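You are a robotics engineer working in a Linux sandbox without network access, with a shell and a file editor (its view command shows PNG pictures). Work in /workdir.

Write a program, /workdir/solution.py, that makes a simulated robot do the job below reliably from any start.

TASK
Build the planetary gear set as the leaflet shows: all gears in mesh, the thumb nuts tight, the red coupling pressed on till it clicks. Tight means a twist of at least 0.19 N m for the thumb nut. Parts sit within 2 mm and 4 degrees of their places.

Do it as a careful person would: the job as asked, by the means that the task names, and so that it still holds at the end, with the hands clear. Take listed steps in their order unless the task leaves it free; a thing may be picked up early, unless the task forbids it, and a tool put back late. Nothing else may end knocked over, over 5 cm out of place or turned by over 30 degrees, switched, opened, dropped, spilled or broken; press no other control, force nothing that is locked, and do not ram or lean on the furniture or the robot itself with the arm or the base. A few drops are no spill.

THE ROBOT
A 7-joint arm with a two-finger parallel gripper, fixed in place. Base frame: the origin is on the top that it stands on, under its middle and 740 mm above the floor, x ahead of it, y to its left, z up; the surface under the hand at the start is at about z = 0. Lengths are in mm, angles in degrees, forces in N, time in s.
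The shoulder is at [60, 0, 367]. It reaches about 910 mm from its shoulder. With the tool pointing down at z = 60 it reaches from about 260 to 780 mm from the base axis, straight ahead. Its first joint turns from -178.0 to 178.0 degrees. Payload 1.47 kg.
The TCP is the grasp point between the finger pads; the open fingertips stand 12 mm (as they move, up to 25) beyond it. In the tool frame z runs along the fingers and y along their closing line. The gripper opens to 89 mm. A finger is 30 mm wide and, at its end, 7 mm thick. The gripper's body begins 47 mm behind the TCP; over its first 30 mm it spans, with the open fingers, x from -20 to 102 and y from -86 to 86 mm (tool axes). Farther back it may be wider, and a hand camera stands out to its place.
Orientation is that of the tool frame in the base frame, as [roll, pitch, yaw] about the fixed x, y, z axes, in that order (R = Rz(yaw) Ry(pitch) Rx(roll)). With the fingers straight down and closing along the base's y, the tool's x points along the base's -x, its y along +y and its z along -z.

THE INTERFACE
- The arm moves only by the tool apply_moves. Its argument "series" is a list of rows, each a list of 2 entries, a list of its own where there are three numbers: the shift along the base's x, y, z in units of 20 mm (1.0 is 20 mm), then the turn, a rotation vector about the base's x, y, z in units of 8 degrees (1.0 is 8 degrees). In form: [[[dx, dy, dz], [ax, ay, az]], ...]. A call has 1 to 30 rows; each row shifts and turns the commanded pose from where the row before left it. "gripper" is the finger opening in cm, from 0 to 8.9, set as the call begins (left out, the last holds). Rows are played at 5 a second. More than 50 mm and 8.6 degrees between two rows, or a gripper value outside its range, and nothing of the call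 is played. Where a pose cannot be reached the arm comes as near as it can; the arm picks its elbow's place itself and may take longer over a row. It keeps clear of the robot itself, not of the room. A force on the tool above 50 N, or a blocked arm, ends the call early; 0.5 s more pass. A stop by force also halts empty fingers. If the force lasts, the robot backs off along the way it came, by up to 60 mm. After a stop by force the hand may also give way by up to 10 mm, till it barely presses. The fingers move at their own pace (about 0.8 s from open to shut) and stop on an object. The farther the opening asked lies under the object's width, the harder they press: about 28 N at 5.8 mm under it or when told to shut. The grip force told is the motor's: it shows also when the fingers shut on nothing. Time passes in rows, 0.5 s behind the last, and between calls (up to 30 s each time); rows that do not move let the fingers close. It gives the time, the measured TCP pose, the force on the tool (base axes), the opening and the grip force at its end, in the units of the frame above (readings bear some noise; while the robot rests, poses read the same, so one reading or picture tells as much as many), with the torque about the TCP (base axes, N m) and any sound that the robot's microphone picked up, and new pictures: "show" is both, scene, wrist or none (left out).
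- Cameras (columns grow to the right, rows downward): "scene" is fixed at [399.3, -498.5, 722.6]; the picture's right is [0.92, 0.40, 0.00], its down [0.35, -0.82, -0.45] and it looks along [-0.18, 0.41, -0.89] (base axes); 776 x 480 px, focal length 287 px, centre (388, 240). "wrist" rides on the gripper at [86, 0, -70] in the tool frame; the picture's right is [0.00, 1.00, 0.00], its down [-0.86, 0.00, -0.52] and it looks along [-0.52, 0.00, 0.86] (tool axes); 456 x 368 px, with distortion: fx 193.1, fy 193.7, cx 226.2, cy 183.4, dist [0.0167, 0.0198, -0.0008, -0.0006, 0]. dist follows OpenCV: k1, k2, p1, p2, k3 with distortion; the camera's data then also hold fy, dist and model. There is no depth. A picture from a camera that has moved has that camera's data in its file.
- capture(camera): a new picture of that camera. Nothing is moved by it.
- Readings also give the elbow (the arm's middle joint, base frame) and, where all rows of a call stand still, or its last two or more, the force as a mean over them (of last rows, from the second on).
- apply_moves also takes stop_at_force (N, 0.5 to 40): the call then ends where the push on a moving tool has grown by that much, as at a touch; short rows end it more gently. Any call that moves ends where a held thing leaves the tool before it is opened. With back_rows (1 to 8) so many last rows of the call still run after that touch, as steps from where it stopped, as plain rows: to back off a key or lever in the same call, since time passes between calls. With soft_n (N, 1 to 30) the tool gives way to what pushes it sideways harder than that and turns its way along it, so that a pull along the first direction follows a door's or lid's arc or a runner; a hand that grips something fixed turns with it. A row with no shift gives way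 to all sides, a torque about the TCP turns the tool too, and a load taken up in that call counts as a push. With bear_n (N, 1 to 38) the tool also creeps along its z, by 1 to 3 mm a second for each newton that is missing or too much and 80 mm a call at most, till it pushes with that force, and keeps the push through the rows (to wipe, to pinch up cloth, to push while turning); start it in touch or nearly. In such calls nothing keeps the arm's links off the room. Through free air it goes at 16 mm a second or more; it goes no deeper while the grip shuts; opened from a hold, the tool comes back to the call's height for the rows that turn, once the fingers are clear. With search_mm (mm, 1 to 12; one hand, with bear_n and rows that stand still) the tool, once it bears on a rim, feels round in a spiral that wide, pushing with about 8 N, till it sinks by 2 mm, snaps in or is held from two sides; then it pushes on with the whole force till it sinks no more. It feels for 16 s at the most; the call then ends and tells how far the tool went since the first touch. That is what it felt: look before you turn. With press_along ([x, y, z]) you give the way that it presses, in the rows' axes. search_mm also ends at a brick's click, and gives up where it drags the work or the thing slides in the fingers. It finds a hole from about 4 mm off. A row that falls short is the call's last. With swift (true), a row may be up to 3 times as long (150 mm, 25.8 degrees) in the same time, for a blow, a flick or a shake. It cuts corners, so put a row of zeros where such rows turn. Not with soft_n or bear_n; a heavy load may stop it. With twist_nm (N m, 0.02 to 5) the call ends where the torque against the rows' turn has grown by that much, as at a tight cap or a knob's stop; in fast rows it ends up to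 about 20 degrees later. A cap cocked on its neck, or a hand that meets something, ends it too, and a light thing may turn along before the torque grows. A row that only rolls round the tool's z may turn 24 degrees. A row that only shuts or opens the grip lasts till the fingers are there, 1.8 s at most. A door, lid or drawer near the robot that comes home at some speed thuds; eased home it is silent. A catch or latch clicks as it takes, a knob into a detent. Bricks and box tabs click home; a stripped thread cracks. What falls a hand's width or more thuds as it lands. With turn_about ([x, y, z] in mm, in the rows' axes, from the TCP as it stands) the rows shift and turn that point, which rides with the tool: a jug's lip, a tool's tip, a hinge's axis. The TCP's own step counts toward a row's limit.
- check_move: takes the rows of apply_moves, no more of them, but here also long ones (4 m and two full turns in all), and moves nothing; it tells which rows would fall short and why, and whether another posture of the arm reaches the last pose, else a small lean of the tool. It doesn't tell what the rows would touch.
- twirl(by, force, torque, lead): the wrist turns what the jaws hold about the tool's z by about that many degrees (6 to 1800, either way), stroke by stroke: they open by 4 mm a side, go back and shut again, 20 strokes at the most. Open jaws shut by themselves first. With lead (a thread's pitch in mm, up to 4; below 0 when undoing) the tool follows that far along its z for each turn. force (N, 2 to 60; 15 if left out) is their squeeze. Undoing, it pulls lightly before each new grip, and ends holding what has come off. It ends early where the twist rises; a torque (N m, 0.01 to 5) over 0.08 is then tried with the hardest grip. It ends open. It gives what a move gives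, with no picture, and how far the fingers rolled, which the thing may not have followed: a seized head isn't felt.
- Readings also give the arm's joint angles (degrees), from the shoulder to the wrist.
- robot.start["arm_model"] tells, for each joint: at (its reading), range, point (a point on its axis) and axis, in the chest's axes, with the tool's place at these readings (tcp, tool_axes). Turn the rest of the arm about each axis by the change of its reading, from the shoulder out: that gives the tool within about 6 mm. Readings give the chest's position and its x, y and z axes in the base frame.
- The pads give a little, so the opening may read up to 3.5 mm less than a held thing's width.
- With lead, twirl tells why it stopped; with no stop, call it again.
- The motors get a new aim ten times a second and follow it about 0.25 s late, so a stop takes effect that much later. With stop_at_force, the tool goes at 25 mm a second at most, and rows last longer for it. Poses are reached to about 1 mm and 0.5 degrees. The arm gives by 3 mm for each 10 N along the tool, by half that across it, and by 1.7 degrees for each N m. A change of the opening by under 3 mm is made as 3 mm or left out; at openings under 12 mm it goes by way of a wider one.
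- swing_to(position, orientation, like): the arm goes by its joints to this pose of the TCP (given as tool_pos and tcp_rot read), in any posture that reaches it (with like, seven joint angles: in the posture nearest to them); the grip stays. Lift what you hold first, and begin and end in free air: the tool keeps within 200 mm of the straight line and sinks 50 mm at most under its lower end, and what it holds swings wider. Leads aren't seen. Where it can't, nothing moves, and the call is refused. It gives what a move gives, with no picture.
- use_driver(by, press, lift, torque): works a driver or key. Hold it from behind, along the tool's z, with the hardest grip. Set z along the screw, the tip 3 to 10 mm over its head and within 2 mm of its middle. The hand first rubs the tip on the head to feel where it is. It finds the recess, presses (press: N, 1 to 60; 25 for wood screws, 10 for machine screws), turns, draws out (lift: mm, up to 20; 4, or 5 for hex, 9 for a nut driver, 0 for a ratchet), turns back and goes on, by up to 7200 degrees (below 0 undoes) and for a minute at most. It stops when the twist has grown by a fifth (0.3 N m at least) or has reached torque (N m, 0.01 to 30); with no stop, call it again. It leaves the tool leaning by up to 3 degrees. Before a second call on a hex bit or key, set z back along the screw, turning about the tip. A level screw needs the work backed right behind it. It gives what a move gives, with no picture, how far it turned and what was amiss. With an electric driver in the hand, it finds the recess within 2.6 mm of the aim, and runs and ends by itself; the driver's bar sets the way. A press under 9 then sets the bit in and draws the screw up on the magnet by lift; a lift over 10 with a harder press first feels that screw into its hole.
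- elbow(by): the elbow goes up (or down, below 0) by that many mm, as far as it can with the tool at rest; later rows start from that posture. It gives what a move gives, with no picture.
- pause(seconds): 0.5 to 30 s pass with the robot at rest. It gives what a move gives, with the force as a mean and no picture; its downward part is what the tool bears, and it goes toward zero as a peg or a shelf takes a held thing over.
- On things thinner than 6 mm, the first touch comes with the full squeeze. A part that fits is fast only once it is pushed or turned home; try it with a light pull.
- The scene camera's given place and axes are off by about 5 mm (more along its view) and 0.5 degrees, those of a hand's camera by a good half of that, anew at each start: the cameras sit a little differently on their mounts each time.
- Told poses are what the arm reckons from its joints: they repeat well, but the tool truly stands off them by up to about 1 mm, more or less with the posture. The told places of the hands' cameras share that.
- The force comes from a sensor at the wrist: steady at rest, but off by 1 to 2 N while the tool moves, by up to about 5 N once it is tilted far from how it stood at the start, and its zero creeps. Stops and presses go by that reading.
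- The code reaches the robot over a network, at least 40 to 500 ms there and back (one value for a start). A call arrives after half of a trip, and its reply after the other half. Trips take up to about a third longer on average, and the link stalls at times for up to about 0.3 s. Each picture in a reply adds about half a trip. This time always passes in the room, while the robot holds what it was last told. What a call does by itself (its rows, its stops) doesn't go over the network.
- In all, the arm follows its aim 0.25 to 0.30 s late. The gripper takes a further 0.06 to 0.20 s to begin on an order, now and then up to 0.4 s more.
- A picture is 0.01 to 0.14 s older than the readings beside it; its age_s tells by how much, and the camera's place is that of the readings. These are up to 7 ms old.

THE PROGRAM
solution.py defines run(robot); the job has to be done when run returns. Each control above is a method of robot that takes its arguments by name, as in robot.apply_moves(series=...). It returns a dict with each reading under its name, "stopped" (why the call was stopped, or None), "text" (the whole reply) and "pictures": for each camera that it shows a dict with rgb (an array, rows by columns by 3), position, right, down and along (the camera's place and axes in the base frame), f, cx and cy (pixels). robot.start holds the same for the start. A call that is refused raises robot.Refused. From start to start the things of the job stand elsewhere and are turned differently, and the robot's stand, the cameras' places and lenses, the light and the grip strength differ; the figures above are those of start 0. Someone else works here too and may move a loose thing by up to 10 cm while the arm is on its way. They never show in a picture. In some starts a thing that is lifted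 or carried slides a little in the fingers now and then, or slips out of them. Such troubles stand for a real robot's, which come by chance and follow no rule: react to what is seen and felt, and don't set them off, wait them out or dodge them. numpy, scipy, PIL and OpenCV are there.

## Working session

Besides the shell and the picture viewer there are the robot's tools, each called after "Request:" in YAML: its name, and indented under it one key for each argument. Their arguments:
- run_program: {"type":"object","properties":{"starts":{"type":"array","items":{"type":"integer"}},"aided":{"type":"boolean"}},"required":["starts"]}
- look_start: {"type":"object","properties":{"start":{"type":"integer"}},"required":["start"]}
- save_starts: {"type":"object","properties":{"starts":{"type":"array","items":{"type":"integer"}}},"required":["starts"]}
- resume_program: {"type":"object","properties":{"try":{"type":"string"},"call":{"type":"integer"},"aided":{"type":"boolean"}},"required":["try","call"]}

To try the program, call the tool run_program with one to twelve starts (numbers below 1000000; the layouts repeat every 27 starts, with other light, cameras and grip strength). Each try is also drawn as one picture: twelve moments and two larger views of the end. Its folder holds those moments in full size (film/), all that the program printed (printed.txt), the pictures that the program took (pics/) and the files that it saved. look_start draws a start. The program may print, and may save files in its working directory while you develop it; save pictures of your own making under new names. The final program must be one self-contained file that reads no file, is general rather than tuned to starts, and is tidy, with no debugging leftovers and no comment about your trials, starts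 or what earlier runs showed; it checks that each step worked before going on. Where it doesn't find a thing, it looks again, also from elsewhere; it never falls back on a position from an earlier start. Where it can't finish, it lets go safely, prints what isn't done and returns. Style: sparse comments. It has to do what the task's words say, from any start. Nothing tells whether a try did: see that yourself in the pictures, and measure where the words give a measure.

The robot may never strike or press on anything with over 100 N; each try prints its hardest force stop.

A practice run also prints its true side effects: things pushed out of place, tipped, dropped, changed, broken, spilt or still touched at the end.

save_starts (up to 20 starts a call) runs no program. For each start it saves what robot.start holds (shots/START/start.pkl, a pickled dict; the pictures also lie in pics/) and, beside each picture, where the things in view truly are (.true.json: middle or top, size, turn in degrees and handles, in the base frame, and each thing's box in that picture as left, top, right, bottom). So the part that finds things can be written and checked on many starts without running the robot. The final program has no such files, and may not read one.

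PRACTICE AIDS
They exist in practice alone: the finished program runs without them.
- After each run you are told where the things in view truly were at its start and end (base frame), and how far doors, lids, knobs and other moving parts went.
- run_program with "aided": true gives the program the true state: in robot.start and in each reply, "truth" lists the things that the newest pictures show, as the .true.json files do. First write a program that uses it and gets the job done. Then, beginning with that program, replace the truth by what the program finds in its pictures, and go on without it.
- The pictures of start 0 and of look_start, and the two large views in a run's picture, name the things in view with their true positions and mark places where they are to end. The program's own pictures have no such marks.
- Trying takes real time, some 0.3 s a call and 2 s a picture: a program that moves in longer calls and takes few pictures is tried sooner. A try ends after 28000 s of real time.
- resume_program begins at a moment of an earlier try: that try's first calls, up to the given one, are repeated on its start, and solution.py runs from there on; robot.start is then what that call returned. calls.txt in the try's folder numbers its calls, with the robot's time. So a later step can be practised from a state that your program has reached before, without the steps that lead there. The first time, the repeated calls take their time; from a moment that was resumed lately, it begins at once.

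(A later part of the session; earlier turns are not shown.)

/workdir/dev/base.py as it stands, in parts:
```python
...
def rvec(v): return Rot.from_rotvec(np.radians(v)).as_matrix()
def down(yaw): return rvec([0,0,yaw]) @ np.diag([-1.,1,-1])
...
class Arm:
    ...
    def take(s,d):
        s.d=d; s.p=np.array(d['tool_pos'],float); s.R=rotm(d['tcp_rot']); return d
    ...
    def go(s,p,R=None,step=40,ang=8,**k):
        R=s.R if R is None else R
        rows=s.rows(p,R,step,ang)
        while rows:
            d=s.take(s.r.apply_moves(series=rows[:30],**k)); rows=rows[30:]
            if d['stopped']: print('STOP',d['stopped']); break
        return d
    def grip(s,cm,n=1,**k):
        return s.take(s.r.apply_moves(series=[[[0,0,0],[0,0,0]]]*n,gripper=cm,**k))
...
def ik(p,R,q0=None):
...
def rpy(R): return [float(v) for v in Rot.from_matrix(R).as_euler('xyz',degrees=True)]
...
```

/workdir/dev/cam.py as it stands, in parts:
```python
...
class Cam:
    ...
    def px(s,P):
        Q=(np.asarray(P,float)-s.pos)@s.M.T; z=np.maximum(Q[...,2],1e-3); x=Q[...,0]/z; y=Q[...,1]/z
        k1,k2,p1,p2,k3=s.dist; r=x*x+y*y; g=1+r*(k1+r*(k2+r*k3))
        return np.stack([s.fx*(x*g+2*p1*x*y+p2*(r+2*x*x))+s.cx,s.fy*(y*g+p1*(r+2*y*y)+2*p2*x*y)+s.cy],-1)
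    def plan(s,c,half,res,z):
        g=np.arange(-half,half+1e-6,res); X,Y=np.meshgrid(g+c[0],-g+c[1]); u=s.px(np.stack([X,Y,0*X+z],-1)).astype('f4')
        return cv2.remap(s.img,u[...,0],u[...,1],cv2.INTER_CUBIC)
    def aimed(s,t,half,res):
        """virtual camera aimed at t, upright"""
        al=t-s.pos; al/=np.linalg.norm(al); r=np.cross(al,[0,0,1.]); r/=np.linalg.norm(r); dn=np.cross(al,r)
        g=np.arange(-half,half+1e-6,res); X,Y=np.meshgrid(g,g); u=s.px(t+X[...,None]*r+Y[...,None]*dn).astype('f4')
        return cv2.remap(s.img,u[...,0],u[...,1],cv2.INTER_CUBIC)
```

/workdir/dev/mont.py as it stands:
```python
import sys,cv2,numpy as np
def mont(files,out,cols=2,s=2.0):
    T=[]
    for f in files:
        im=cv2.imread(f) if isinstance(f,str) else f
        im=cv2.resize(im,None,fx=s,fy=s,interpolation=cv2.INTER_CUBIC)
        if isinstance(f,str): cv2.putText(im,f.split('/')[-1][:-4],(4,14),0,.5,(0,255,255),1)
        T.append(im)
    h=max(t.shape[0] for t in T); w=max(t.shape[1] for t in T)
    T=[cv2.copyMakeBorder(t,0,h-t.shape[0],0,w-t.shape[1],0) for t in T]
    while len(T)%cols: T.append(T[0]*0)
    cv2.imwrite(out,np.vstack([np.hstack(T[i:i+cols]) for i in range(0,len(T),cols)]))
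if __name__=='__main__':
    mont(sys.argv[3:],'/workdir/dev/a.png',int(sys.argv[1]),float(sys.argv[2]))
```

Request:
run_program:
  starts: [10]
  aided: true

```text
start 10: the program ran to its end; ended at 100 s after 70 calls; force stops 0; side effects: none; picture: runs/008_start10/film.png
truly, at the start (base frame, mm): planet carrier middle [418.0, 328.0, 32.0], turned 41.0 degrees; ring gear middle [300.0, 118.0, 7.0], turned 28.0 degrees; planet pin middle [459.0, 182.0, 25.0], turned 48.0 degrees; planet gear middle [248.0, 383.0, 12.0], turned 51.0 degrees; planet pin middle [721.0, 408.0, 25.0], turned 98.0 degrees; planet gear middle [583.0, 304.0, 12.0], turned 165.0 degrees; planet pin middle [312.0, 397.0, 25.0], turned -99.0 degrees; planet gear middle [575.0, 568.0, 12.0], turned 66.0 degrees; bronze bush middle [161.0, 33.0, 7.0], turned -23.0 degrees; sun gear middle [509.0, 450.0, 13.0], turned 88.0 degrees; carrier cover middle [159.0, 244.0, 9.0], turned 120.0 degrees; thumb nut middle [578.0, 397.0, 12.0], turned -18.0 degrees; thumb nut middle [383.0, 546.0, 12.0], turned -99.0 degrees; thumb nut middle [664.0, 533.0, 12.0], turned 140.0 degrees; drive coupling middle [200.0, 346.0, 13.0], turned 163.0 degrees; leaflet middle [173.0, 535.0, 133.0], turned 42.0 degrees
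truly, at the end (base frame, mm): planet carrier middle [418.0, 328.0, 32.0], turned 41.0 degrees; ring gear middle [300.0, 118.0, 7.0], turned 28.0 degrees; planet pin middle [459.0, 182.0, 25.0], turned 48.0 degrees; planet pin middle [721.0, 408.0, 25.0], turned 98.0 degrees; planet gear middle [583.0, 304.0, 12.0], turned 165.0 degrees; planet pin middle [312.0, 397.0, 25.0], turned -99.0 degrees; planet gear middle [575.0, 568.0, 12.0], turned 66.0 degrees; bronze bush middle [161.0, 33.0, 7.0], turned -23.0 degrees; sun gear middle [509.0, 450.0, 13.0], turned 88.0 degrees; carrier cover middle [159.0, 244.0, 9.0], turned 120.0 degrees; thumb nut middle [578.0, 397.0, 12.0], turned -18.0 degrees; thumb nut middle [383.0, 546.0, 12.0], turned -99.0 degrees; thumb nut middle [664.0, 533.0, 12.0], turned 140.0 degrees; drive coupling middle [200.0, 346.0, 13.0], turned 163.0 degrees; leaflet middle [173.0, 535.0, 133.0], turned 42.0 degrees
swing [ 42.   5.   0. 116.  -0.  59.   2.] [48.3, 4.7, -6.0, 116.0, 0.6, 59.4, 2.2] [418.6, 328.1, 299.8] 5.4
sun [453. 403.  60.] [453.1, 402.2, 60.6] [47.6, 41.6, -2.1, 105.1, 2.8, 33.4, 4.0] None
sun [497. 440.  60.] [497.2, 439.7, 59.4] [47.7, 50.6, -3.1, 88.1, 3.8, 41.3, 3.1] None
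sun [494. 453.  60.] [493.1, 452.1, 60.0] [54.9, 52.3, -10.9, 85.8, 12.6, 43.1, 48.7] None
sun [514. 436.  60.] [514.4, 435.6, 60.1] [35.7, 52.7, 10.3, 84.9, -12.0, 43.3, -59.1] None
sun [522. 442.  60.] [522.6, 442.3, 59.6] [31.2, 55.8, 16.7, 80.7, -19.2, 46.4, -95.8] None
carrier [422. 327.  90.] [421.9, 327.7, 90.0] [19.3, 30.1, 22.0, 123.3, -21.2, 30.5, -113.1] None
carrier [419. 324.  90.] [419.5, 323.1, 90.1] [28.8, 27.7, 12.5, 125.2, -12.4, 28.2, -59.2] None
carrier [415. 325.  90.] [415.0, 324.6, 90.4] [38.5, 26.7, 3.7, 125.8, -3.3, 27.7, -5.4] None
carrier [414. 329.  90.] [412.8, 329.1, 89.8] [50.2, 27.1, -6.9, 125.6, 7.2, 27.6, 47.7] None
carrier [417. 332.  90.] [417.0, 331.5, 90.7] [59.9, 28.6, -16.3, 124.1, 16.2, 29.3, 101.3] None
carrier [371. 336. 150.] [370.7, 336.7, 149.7] [54.4, 15.0, -7.0, 131.0, 2.9, 34.1, 55.4] None
carrier [462. 320. 100.] [462.5, 319.7, 99.6] [35.7, 41.2, -4.6, 96.7, 21.9, 63.4, 28.1] None
carrier [460. 363.  90.] [459.6, 362.9, 89.9] [41.1, 63.9, 1.1, 57.6, 0.1, 93.4, 2.0] None
carrier [403. 370. 100.] [403.4, 369.7, 99.7] [48.9, 37.0, 6.7, 104.8, -29.5, 57.2, -34.8] None
cover [126. 205.  60.] [125.5, 204.9, 60.7] [68.4, 5.7, 8.7, 177.3, 14.7, -3.0, 12.2] None
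cover [147. 240.  60.] [146.5, 239.5, 60.1] [70.1, 8.8, -1.7, 170.4, -6.9, 0.7, 55.1] None
cover [173. 249.  60.] [172.9, 250.0, 59.2] [66.5, 20.9, -10.0, 145.1, 30.8, 44.1, 8.4] None
```

```bash
cd /workdir; python3 - <<'E'
import sys; sys.path.insert(0,'dev')
from cam import *; from mont import mont
V=pickle.load(open('runs/008_start10/views.pkl','rb'))
T=[Cam(p).aimed(t,55,.23)[...,::-1].copy() for n,t,p in V if n!='carrier']
mont(T,'dev/a.png',4,1)
E
```

```text
(no output)
```

View /workdir/dev/a.png

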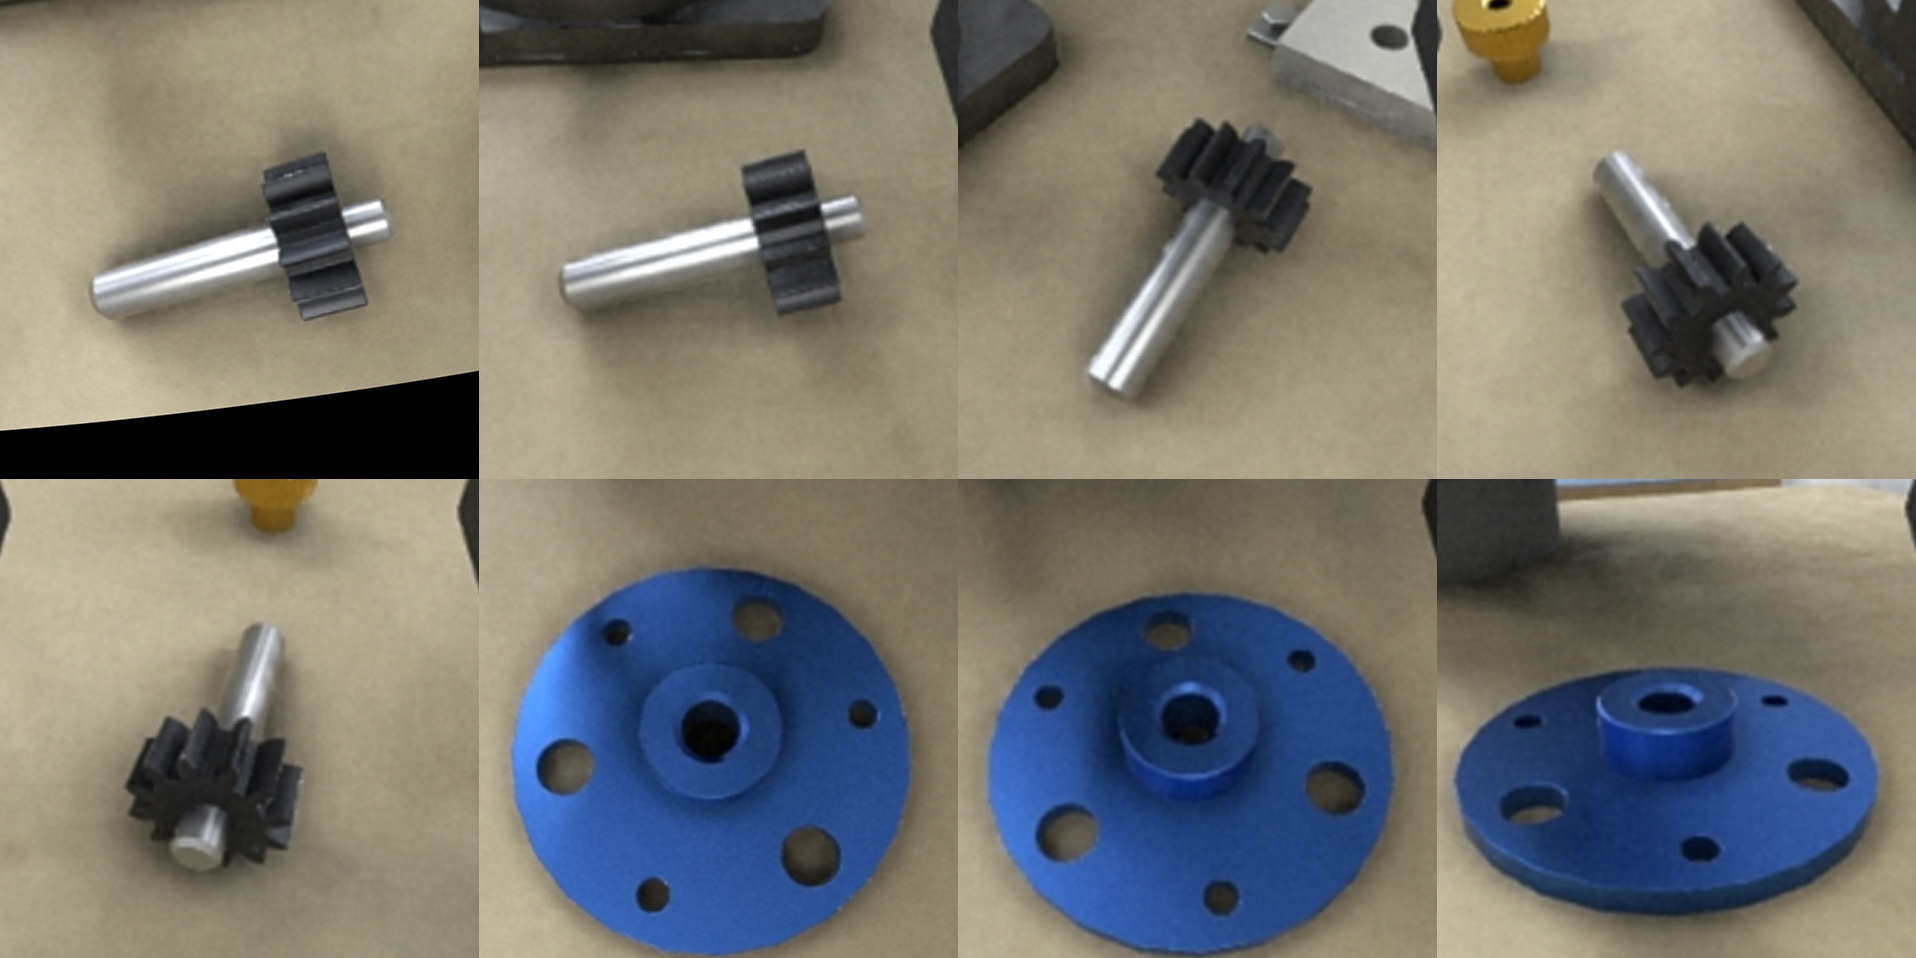

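```bash
cd /workdir
python3 - <<'E'
import sys; sys.path.insert(0,'dev')
from cam import *; from mont import mont
V=pickle.load(open('runs/008_start10/views.pkl','rb'))
C=[Cam(p) for n,t,p in V if n=='carrier']
T=[]
for c in [C[i] for i in (0,2,5)]:
    im=c.plan((418,328),90,.28,14)[...,::-1].copy(); T.append(im)
for c in [C[i] for i in (6,7,8)]:
    T.append(c.aimed(np.array([418,328,25.]),90,.28)[...,::-1].copy())
mont(T,'dev/a.png',3,1)
E
```

```text
(no output)
```

View /workdir/dev/a.png

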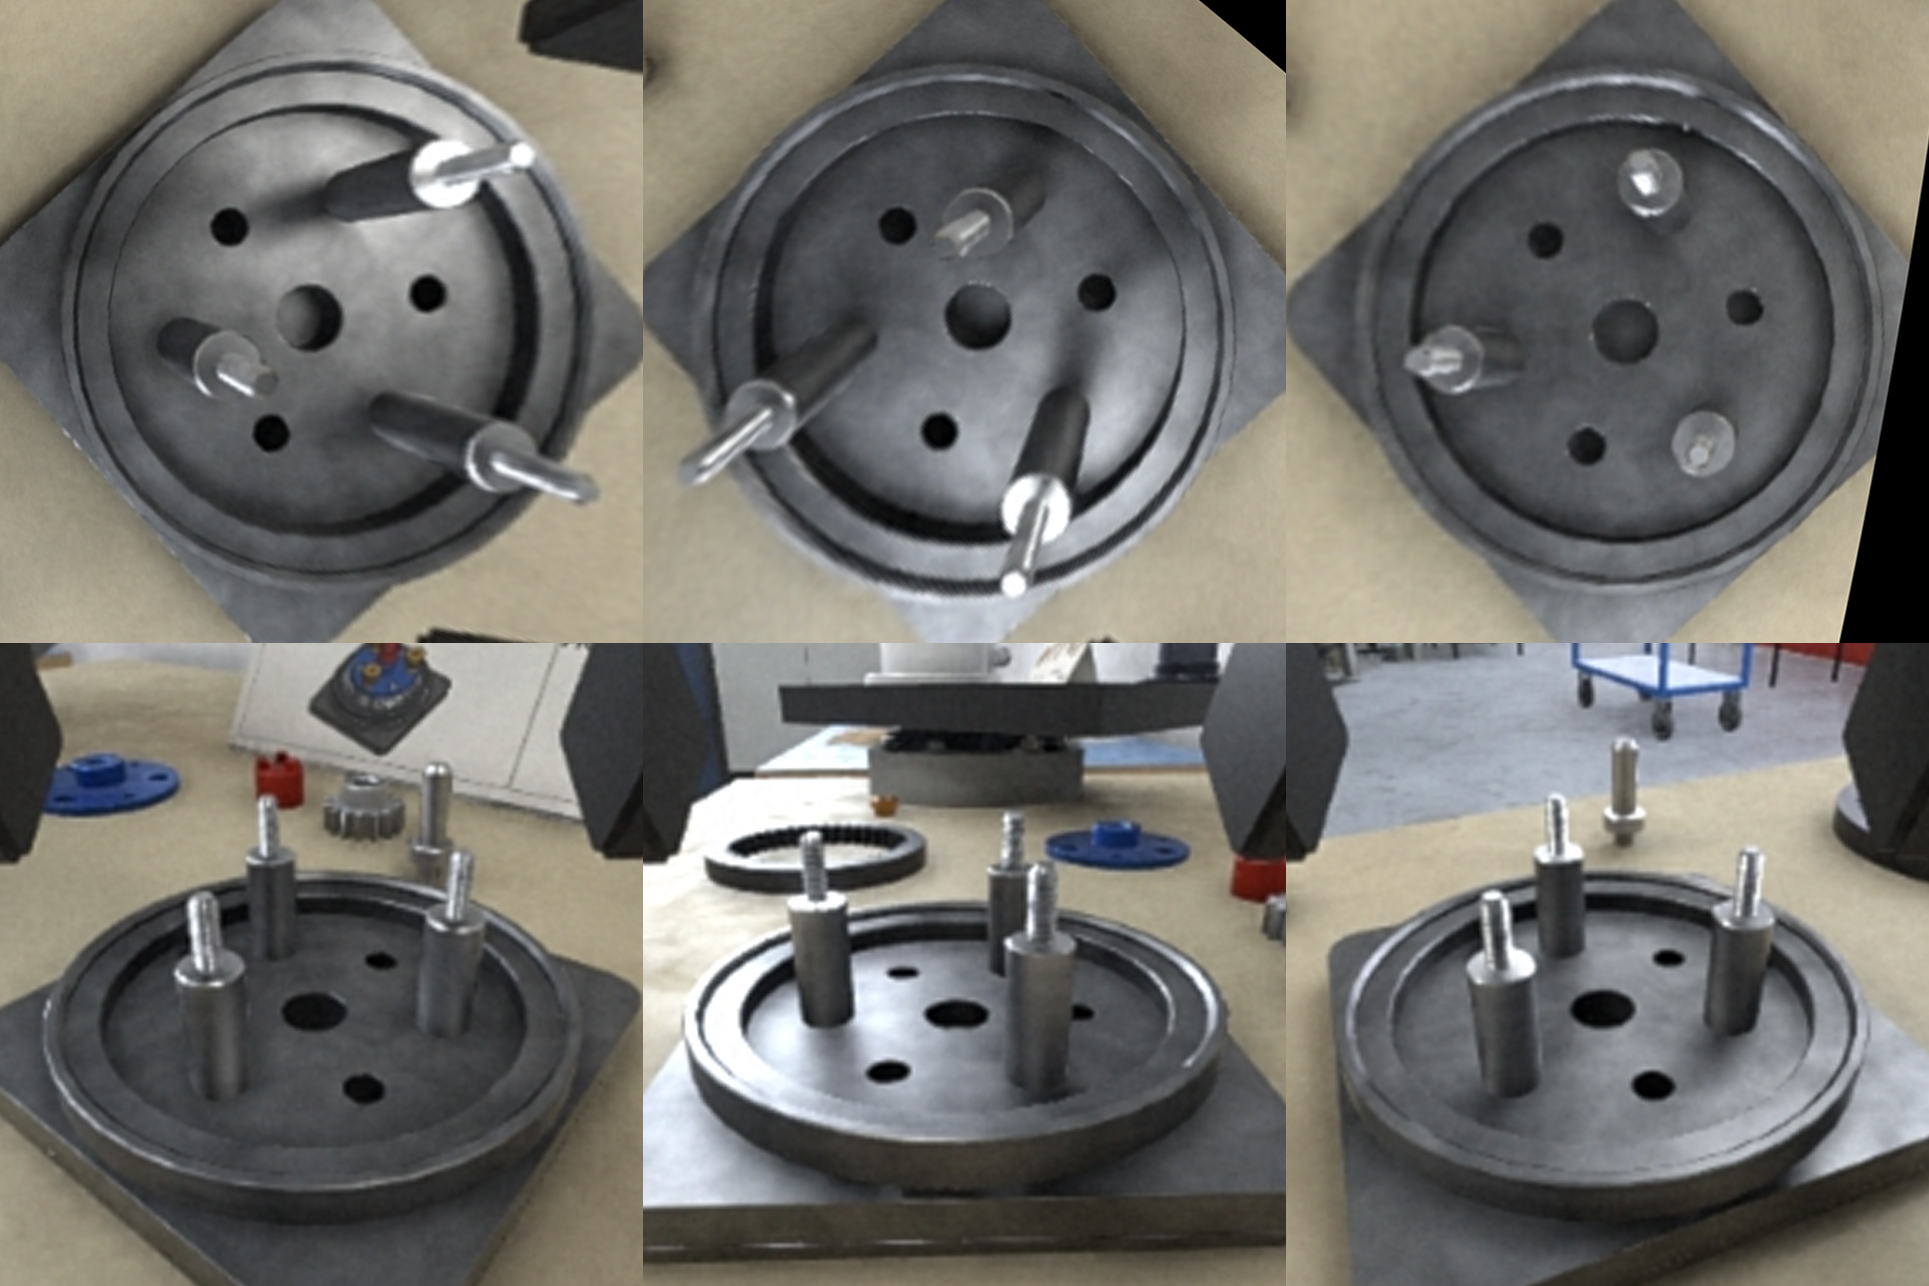

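```bash
cd /workdir; cat > dev/meas.py <<'E'
import sys; sys.path.insert(0,'dev')
from cam import *; from mont import mont
from scipy.optimize import least_squares
from scipy.spatial.transform import Rotation as Rot
import copy
np.set_printoptions(precision=2,suppress=True,linewidth=150)
def corr(c,he):
    c=copy.copy(c); c.pos=c.pos+he[:3]@c.M; c.M=Rot.from_rotvec(np.radians(he[3:6])).as_matrix().T@c.M; return c
def hidden(P,eye,solids):
    h=np.zeros(len(P),bool); D=eye-P
    for (x,y,r,z0,z1) in solids:
        t0=np.maximum((z0-P[:,2])/D[:,2],0); t1=(z1-P[:,2])/D[:,2]
        q=P[:,:2]-[x,y]; t=np.clip(-(q*D[:,:2]).sum(1)/(D[:,:2]**2).sum(1),t0,np.maximum(t1,t0))
        h|=(t1>1e-4)&(np.linalg.norm(q+t[:,None]*D[:,:2],axis=1)<r)
    return h
def feat(c):
    if not hasattr(c,'F'): c.F=cv2.GaussianBlur(np.sqrt(c.img.astype('f4')/255),(0,0),.6)
    return c.F
def snap(c,u,n,w):
    s=np.arange(-w,w+.01,.25); U=(u[:,None]+s[None,:,None]*n[:,None]).astype('f4')
    V=cv2.remap(feat(c),U[...,0],U[...,1],cv2.INTER_CUBIC,borderMode=cv2.BORDER_REPLICATE)
    G=np.linalg.norm(V[:,2:]-V[:,:-2],axis=2)*2; s=s[1:-1]
    pk=np.zeros_like(G); pk[:,1:-1]=G[:,1:-1]*((G[:,1:-1]>=G[:,2:])&(G[:,1:-1]>G[:,:-2]))
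    k=(pk*np.exp(-.5*(s/w*1.2)**2)).argmax(1); i=np.arange(len(u)); k=np.clip(k,1,len(s)-2)
    a,b,d=G[i,k-1],G[i,k],G[i,k+1]
    off=s[k]+.25*np.clip(.5*(a-d)/np.minimum(a-2*b+d,-1e-9),-1,1)
    return u+off[:,None]*n,pk[i,k]
def circ(x,y,z,r,th): return np.c_[x+r*np.cos(th),y+r*np.sin(th),z+0*th]
def fit(C,model,P0,free,ws,thr=.025,prior=None,viewsig=.3):
    P=dict(P0); nv=len(C); dv=np.zeros((nv,3))
    def cams(P,dv):
        he=np.array([P[k] for k in 'tx ty tz rx ry rz'.split()]); out=[]
        for c,d in zip(C,dv):
            feat(c); k=corr(c,he); k.pos=k.pos+d; out.append(k)
        return out
    for w in ws:
        obs=[]; cs,sol=model(P)
        for vi,c in enumerate(cams(P,dv)):
            for ci,(x,y,z,r) in enumerate(cs):
                th=np.linspace(0,2*np.pi,int(np.clip(r*4,24,90)),endpoint=False)
                X=circ(x,y,z,r,th); u=c.px(X); n=c.px(circ(x,y,z,r,th+.01))-u; n=n[:,::-1]*[1,-1]; n/=np.linalg.norm(n,axis=1)[:,None]
                ok=~hidden(X,c.pos,sol)&(u[:,0]>3)&(u[:,0]<452)&(u[:,1]>3)&(u[:,1]<325)
                e,g=snap(c,u,n,w); ok&=g>thr
                if ok.any(): obs.append((vi,ci,th[ok],e[ok],n[ok]))
        def res(v):
            Q=dict(P); Q.update(zip(free,v)); d=v[len(free):].reshape(-1,3); cc=cams(Q,d); cs,_=model(Q)
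            r=[((cc[vi].px(circ(*cs[ci],th))-e)*n).sum(1) for vi,ci,th,e,n in obs]
            r=np.concatenate(r); r=np.sign(r)*np.sqrt(np.log1p((r/(w/4))**2))
            return np.concatenate([r,d.ravel()/viewsig*2,[(Q[k]-m)/s*2 for k,(m,s) in (prior or {}).items()]])
        v=least_squares(res,np.r_[[P[k] for k in free],dv.ravel()],max_nfev=6).x
        P.update(zip(free,v)); dv=v[len(free):].reshape(-1,3)
    return P,cams(P,dv),dv
def overlay(c,cs,t,half,res,sol=()):
    k=4; im=cv2.resize(c.img[...,::-1],None,fx=k,fy=k,interpolation=cv2.INTER_CUBIC)
    for x,y,z,r in cs:
        X=circ(x,y,z,r,np.linspace(0,6.283,int(r*3+20))); X=X[~hidden(X,c.pos,sol)]
        for u in (c.px(X)+.5)*k-.5: cv2.circle(im,(int(round(u[0])),int(round(u[1]))),1,(0,255,0),-1)
    u=(c.px(t)*k).astype(int); h=int(half*c.fx/np.linalg.norm(t-c.pos)*k*1.1)
    im=cv2.copyMakeBorder(im,h,h,h,h,0)[max(u[1],0):u[1]+2*h,max(u[0],0):u[0]+2*h]
    return cv2.resize(im,(res,res),interpolation=cv2.INTER_AREA)
def carrier(P):
    x,y=P['x'],P['y']; cs=[(x,y,P['zf'],P['rb'])]; sol=[]
    for k in range(3):
        a=np.radians(P['yaw']+90+120*k); cs.append((x+P['Rh']*np.cos(a),y+P['Rh']*np.sin(a),P['zf'],P['rh']))
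    for k in range(3):
        a=np.radians(P['yaw']+30+120*k); px,py=x+P['Rp']*np.cos(a),y+P['Rp']*np.sin(a)
        sol+=[(px,py,P['rp']+1,0,P['zp']-.1),(px,py,4,0,66)]
        if P.get('all'): cs+=[(px,py,P['zp'],P['rp']),(px,py,P['zs'],P['rs'])]
    if P.get('all'): cs+=[(x,y,P['z1'],P['r1']),(x,y,P['z3'],P['r3']),(x,y,P['z2'],P['r2'])]
    return cs,sol
if __name__=='__main__':
    V=pickle.load(open('runs/008_start10/views.pkl','rb'))
    C=[Cam(p) for n,t,p in V if n=='carrier']
    P=dict(x=418,y=328,yaw=41,zf=12,rb=9,Rh=33.75,rh=5,Rp=37,rp=7.5,zp=48,zs=64,rs=2.5,z1=18,r1=57,z2=21,r2=66,z3=21,r3=70,tx=0,ty=0,tz=0,rx=0,ry=0,rz=0)
    pr={k:(0,3) for k in('tx','ty','tz')}|{k:(0,.4) for k in('rx','ry','rz')}
    P,cc,dv=fit(C,carrier,P,'x y yaw zf tx ty tz'.split(),[8,6,4],prior=pr,thr=.04)
    P,cc,dv=fit(C,carrier,P,'x y yaw zf rb Rh rh tx ty tz rx ry rz'.split(),[3,2,2,1.5],prior=pr)
    print({k:round(float(v),2) for k,v in P.items()}); print(dv.T)
    P['all']=1
    P,cc,dv=fit(C,carrier,P,'x y yaw zf rb Rh rh tx ty tz rx ry rz Rp rp zp zs rs z1 r1 z2 r2 z3 r3'.split(),[4,3,2,2,1.5,1.5],prior=pr)
    print({k:round(float(v),2) for k,v in P.items()}); print(dv.T)
    pickle.dump(P,open('dev/P10.pkl','wb'))
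    cs,sol=carrier(P)
    mont([overlay(cc[i],cs,np.array([418,328,25.]),80,900) for i in (2,7)],'dev/a.png',2,1)
E
time python3 dev/meas.py
```

```text
{'x': 418.37, 'y': 327.12, 'yaw': 41.36, 'zf': 13.61, 'rb': 9.08, 'Rh': 33.85, 'rh': 4.87, 'Rp': 37.0, 'rp': 7.5, 'zp': 48.0, 'zs': 64.0, 'rs': 2.5, 'z1': 18.0, 'r1': 57.0, 'z2': 21.0, 'r2': 66.0, 'z3': 21.0, 'r3': 70.0, 'tx': -0.9, 'ty': 1.77, 'tz': 2.73, 'rx': -0.53, 'ry': -0.11, 'rz': 0.1}
[[ 0.05 -0.    0.17  0.04 -0.14 -0.04  0.07 -0.08 -0.07]
 [ 0.   -0.1   0.06 -0.05 -0.06 -0.01  0.1   0.07 -0.02]
 [ 0.01  0.05 -0.14 -0.01 -0.09  0.01 -0.02  0.14  0.06]]
{'x': 418.36, 'y': 327.05, 'yaw': 41.33, 'zf': 13.79, 'rb': 9.02, 'Rh': 33.68, 'rh': 4.86, 'Rp': 35.96, 'rp': 7.69, 'zp': 46.9, 'zs': -25128.82, 'rs': -35441.62, 'z1': 21.15, 'r1': 56.96, 'z2': 22.44, 'r2': 66.85, 'z3': 19.83, 'r3': 69.74, 'tx': -0.8, 'ty': 1.88, 'tz': 3.31, 'rx': -0.52, 'ry': -0.14, 'rz': 0.14, 'all': 1.0}
[[ 0.12  0.07  0.15  0.09 -0.22 -0.12  0.08 -0.1  -0.06]
 [-0.13  0.07  0.06 -0.13 -0.12 -0.04  0.19  0.19 -0.09]
 [-0.22  0.24 -0.12  0.1  -0.21 -0.05 -0.04  0.17  0.15]]/workdir/dev/meas.py:20: RuntimeWarning: overflow encountered in cast
  s=np.arange(-w,w+.01,.25); U=(u[:,None]+s[None,:,None]*n[:,None]).astype('f4')
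Traceback (most recent call last):
  File "/workdir/dev/meas.py", line 84, in <module>
    mont([overlay(cc[i],cs,np.array([418,328,25.]),80,900) for i in (2,7)],'dev/a.png',2,1)
          ~~~~~~~^^^^^^^^^^^^^^^^^^^^^^^^^^^^^^^^^^^^^^^^^
  File "/workdir/dev/meas.py", line 56, in overlay
    X=circ(x,y,z,r,np.linspace(0,6.283,int(r*3+20))); X=X[~hidden(X,c.pos,sol)]
                   ~~~~~~~~~~~^^^^^^^^^^^^^^^^^^^^^
ValueError: Number of samples, -106304, must be non-negative.

real	0m8.776s
user	0m13.878s
sys	0m0.128s
```

View /workdir/dev/a.png

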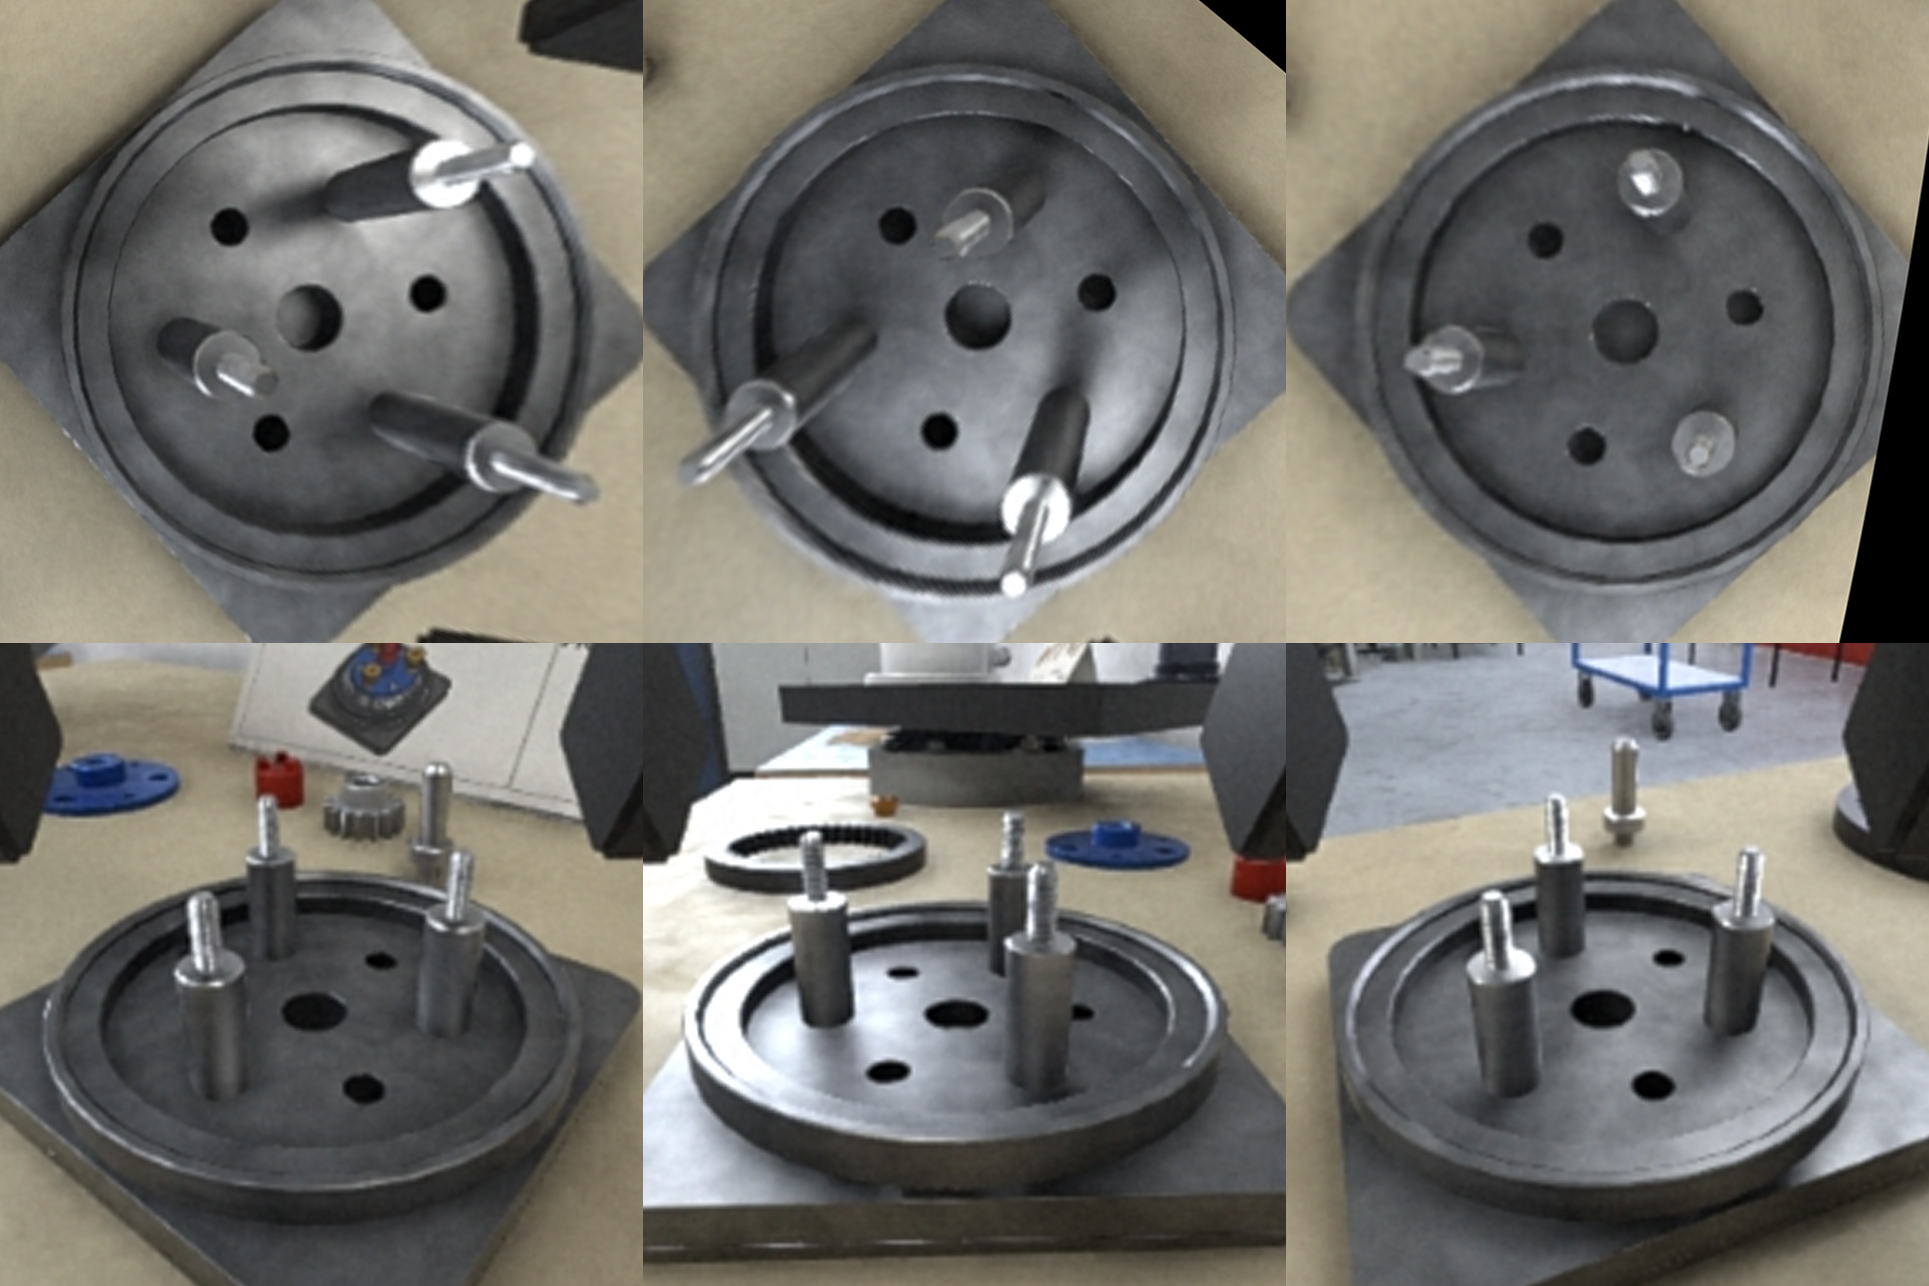

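```bash
cd /workdir; cat > dev/sect.py <<'E'
from meas import *
from scipy.ndimage import maximum_filter
def section(cc,x,y,rs,zs,ax=None):
    th=np.linspace(0,2*np.pi,72,endpoint=False); S=[]
    Rr,Z,T=np.meshgrid(rs,zs,th)
    for c in cc:
        F=feat(c); gx=cv2.Sobel(F,-1,1,0,ksize=1); gy=cv2.Sobel(F,-1,0,1,ksize=1)
        f=lambda T:c.px(np.stack([x+Rr*np.cos(T),y+Rr*np.sin(T),Z],-1)).reshape(-1,72,2).astype('f4')
        u=f(T); t=f(T+.02)-u; t/=np.linalg.norm(t,axis=2,keepdims=True)+1e-9
        g=np.concatenate([np.linalg.norm(cv2.remap(gx,a[...,0],a[...,1],cv2.INTER_CUBIC)*b[...,1:]-cv2.remap(gy,a[...,0],a[...,1],cv2.INTER_CUBIC)*b[...,:1],axis=2) for a,b in zip(np.array_split(u,8),np.array_split(t,8))])
        S.append(np.sqrt(g).mean(1).reshape(len(zs),len(rs)))
    return np.mean(S,0)
def peaks(name,S,rs,zs,n=8):
    m=(S==maximum_filter(S,(9,7))); i,j=np.nonzero(m); o=np.argsort(-S[i,j])[:n]
    print(name,' '.join('(r%.1f z%.1f %.2f)'%(rs[j[k]],zs[i[k]],S[i[k],j[k]]) for k in o))
pr={k:(0,3) for k in('tx','ty','tz')}|{k:(0,.4) for k in('rx','ry','rz')}
def calib(C,x,y,yaw):
    P=dict(x=x,y=y,yaw=yaw,zf=14,rb=9.05,Rh=33.75,rh=4.87,Rp=36,rp=7.5,zp=47,tx=0,ty=0,tz=0,rx=0,ry=0,rz=0)
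    P,cc,dv=fit(C,carrier,P,'x y yaw tx ty tz'.split(),[8,6,4],prior=pr,thr=.04)
    P,cc,dv=fit(C,carrier,P,'x y yaw tx ty tz rx ry rz'.split(),[3,2,2,1.5],prior=pr)
    print({k:round(float(v),2) for k,v in P.items() if k[0] in 'xyt' or k in('rx','ry','rz')})
    return P,cc
def centre(cc,x,y,rs,zs):
    for st in (.6,.3,.15):
        while 1:
            L=[(x+i*st,y+j*st) for i,j in ((0,0),(1,0),(-1,0),(0,1),(0,-1))]
            k=np.argmax([np.sort(section(cc,*l,rs,zs).ravel())[-20:].mean() for l in L]); x,y=L[k]
            if k==0: break
    return x,y
if __name__=='__main__':
    for run,cp in (('008_start10',(418,328,41)),('007_start0',(400,-307,-45))):
        V=pickle.load(open(f'runs/{run}/views.pkl','rb'))
        P,cc=calib([Cam(p) for n,t,p in V if n=='carrier'],*cp); he=np.array([P[k] for k in 'tx ty tz rx ry rz'.split()])
        pickle.dump(he,open(f'dev/he_{run}.pkl','wb'))
        if run[2]=='8':
            rs=np.arange(50,76,.25); zs=np.arange(5,30,.25); peaks('carrier',section(cc,P['x'],P['y'],rs,zs),rs,zs)
            rs=np.arange(1,10,.2); zs=np.arange(8,70,.25); a=np.radians(P['yaw']+30+np.arange(3)*120)
            peaks('post',sum(section(cc,P['x']+36*np.cos(b),P['y']+36*np.sin(b),rs,zs) for b in a)/3,rs,zs)
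        for name,r0,r1,h in ([('cover',3,48,22)] if run[2]=='8' else [('coupling',2,16,30),('bush',2,14,20),('pin',2,12,54),('nut',2,15,28),('planet',2,23,28),('ring',46,68,18)]):
            cc=[corr(Cam(p),he) for n,t,p in V if n==name]; t=[t for n,t,p in V if n==name][0]
            x,y=centre(cc,t[0],t[1],np.arange(r0,r1,.5),np.arange(0,h,1.)); print(name,t,round(x,1),round(y,1))
            rs=np.arange(r0,r1,.2); zs=np.arange(-2,h,.25); peaks(name,section(cc,x,y,rs,zs),rs,zs,7)
E
time python3 dev/sect.py
```

```text
{'x': 418.35, 'y': 327.13, 'yaw': 41.37, 'tx': -0.97, 'ty': 2.07, 'tz': 2.84, 'rx': -0.5, 'ry': -0.09, 'rz': 0.11}
carrier (r57.0 z21.5 0.51) (r67.0 z25.5 0.43) (r67.0 z23.8 0.42) (r65.2 z25.0 0.42) (r67.0 z21.0 0.41) (r65.5 z22.0 0.39) (r56.8 z14.8 0.37) (r70.2 z16.8 0.34)
post (r7.6 z47.0 0.50) (r2.0 z64.8 0.42) (r2.8 z48.0 0.38) (r1.6 z43.0 0.36) (r1.0 z44.5 0.36) (r3.4 z59.5 0.35) (r1.0 z62.8 0.34) (r3.4 z56.0 0.34)
cover [159. 244.   9.] 159.9 243.8
cover (r6.0 z16.8 0.62) (r45.6 z6.0 0.45) (r3.8 z10.2 0.34) (r5.0 z6.2 0.33) (r3.6 z-2.0 0.32) (r15.0 z17.2 0.31) (r6.4 z-0.5 0.26)
{'x': 400.92, 'y': -307.28, 'yaw': -44.89, 'tx': -0.01, 'ty': 3.31, 'tz': -0.28, 'rx': -0.32, 'ry': 0.34, 'rz': -0.17}
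coupling [ 300. -186.   13.] 301.2 -185.8
coupling (r14.0 z19.2 0.44) (r13.2 z24.8 0.36) (r14.8 z13.2 0.35) (r15.6 z6.8 0.34) (r15.8 z2.8 0.31) (r13.8 z0.2 0.29) (r7.6 z25.2 0.28)
bush [380. -81.   7.] 381.1 -81.3
bush (r4.6 z13.5 0.67) (r4.6 z8.2 0.49) (r4.2 z18.5 0.46) (r5.0 z1.0 0.42) (r5.0 z-2.0 0.41) (r2.0 z6.5 0.37) (r12.0 z14.2 0.36)
pin [ 412. -170.   25.] 413.4 -170.6
pin (r6.0 z48.0 0.34) (r10.0 z16.0 0.33) (r4.2 z50.2 0.33) (r9.8 z17.8 0.33) (r2.0 z8.8 0.31) (r4.0 z53.2 0.28) (r4.4 z46.0 0.27)
nut [ 284. -408.   12.] 285.1 -408.2
nut (r2.6 z22.5 0.72) (r2.6 z15.0 0.45) (r2.4 z27.8 0.41) (r12.4 z22.8 0.38) (r3.0 z1.2 0.36) (r3.0 z4.5 0.36) (r3.0 z-2.0 0.36)
planet [ 438. -539.   12.] 439.2 -539.6
planet (r6.0 z23.8 0.78) (r6.4 z17.0 0.48) (r7.6 z20.5 0.46) (r10.6 z25.2 0.42) (r7.2 z4.5 0.42) (r7.6 z3.0 0.42) (r11.2 z16.0 0.41)
ring [ 137. -266.    7.] 138.6 -266.4
ring (r64.8 z13.8 0.44) (r51.0 z1.5 0.33) (r48.0 z7.8 0.26) (r51.8 z13.8 0.25) (r55.0 z12.8 0.23) (r48.6 z16.2 0.23) (r46.0 z17.0 0.22)
real	0m21.233s
user	0m22.656s
sys	0m1.435s
```

```bash
cd /workdir
cat > dev/e1.py <<'E'
def run(robot):
    a=Arm(robot)
    things=robot.start['truth']
    c=np.array([t for t in things if t['name']=='planet carrier'][0]['centre'])
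    az=np.degrees(np.arctan2(c[1],c[0]-60)); u=np.array([np.cos(np.radians(az)),np.sin(np.radians(az)),0]); v=np.array([-u[1],u[0],0])
    B=np.array([60.,0,0])
    out=[]; t0=time.time()
    a.go([a.p[0],a.p[1],max(a.p[2],330)])
    p=B+u*430+[0,0,330]; R=down(az+180); q=ik(p,R)
    a.take(robot.swing_to(position=list(map(float,p)),orientation=rpy(R),like=list(map(float,q))))
    def view(name,p,R):
        a.go(p,R); d=a.grip(8.9,1,show='wrist'); out.append((name,d['pictures']['wrist'],d['tool_pos'],d['tcp_rot'],d['joint angles']))
    for r,l,z,tilt in [(430,0,330,25),(630,70,200,30),(630,-70,200,30),(440,-70,190,25),(440,70,190,25),(290,70,190,5),(290,-70,190,5)]:
        view('survey',B+u*r+v*l+[0,0,z],rvec(-v*tilt)@down(az+180))
    for y,z in ((-100,90),(0,90),(100,90)):
        R=down(az+180+y); view('calib',[c[0],c[1],z]-R[:,0]*15,R)
    pickle.dump((things,robot.start['pictures'],out),open('survey.pkl','wb'))
    if abs(c[0]-400)<1:
        for st in [0,0,.2,.2,.2,.2,-.2,-.2,-.2,1,1,-1,-1,0]:
            d=a.take(robot.apply_moves(series=[[[st/20,0,st/20],[0,0,st/8]]])); print(st,d['tool_pos'],d['tcp_rot'])
    print(round(time.time()-t0), time.strftime('%X'))
E
cat dev/base.py dev/e1.py > solution.py
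```

```text
(no output)
```

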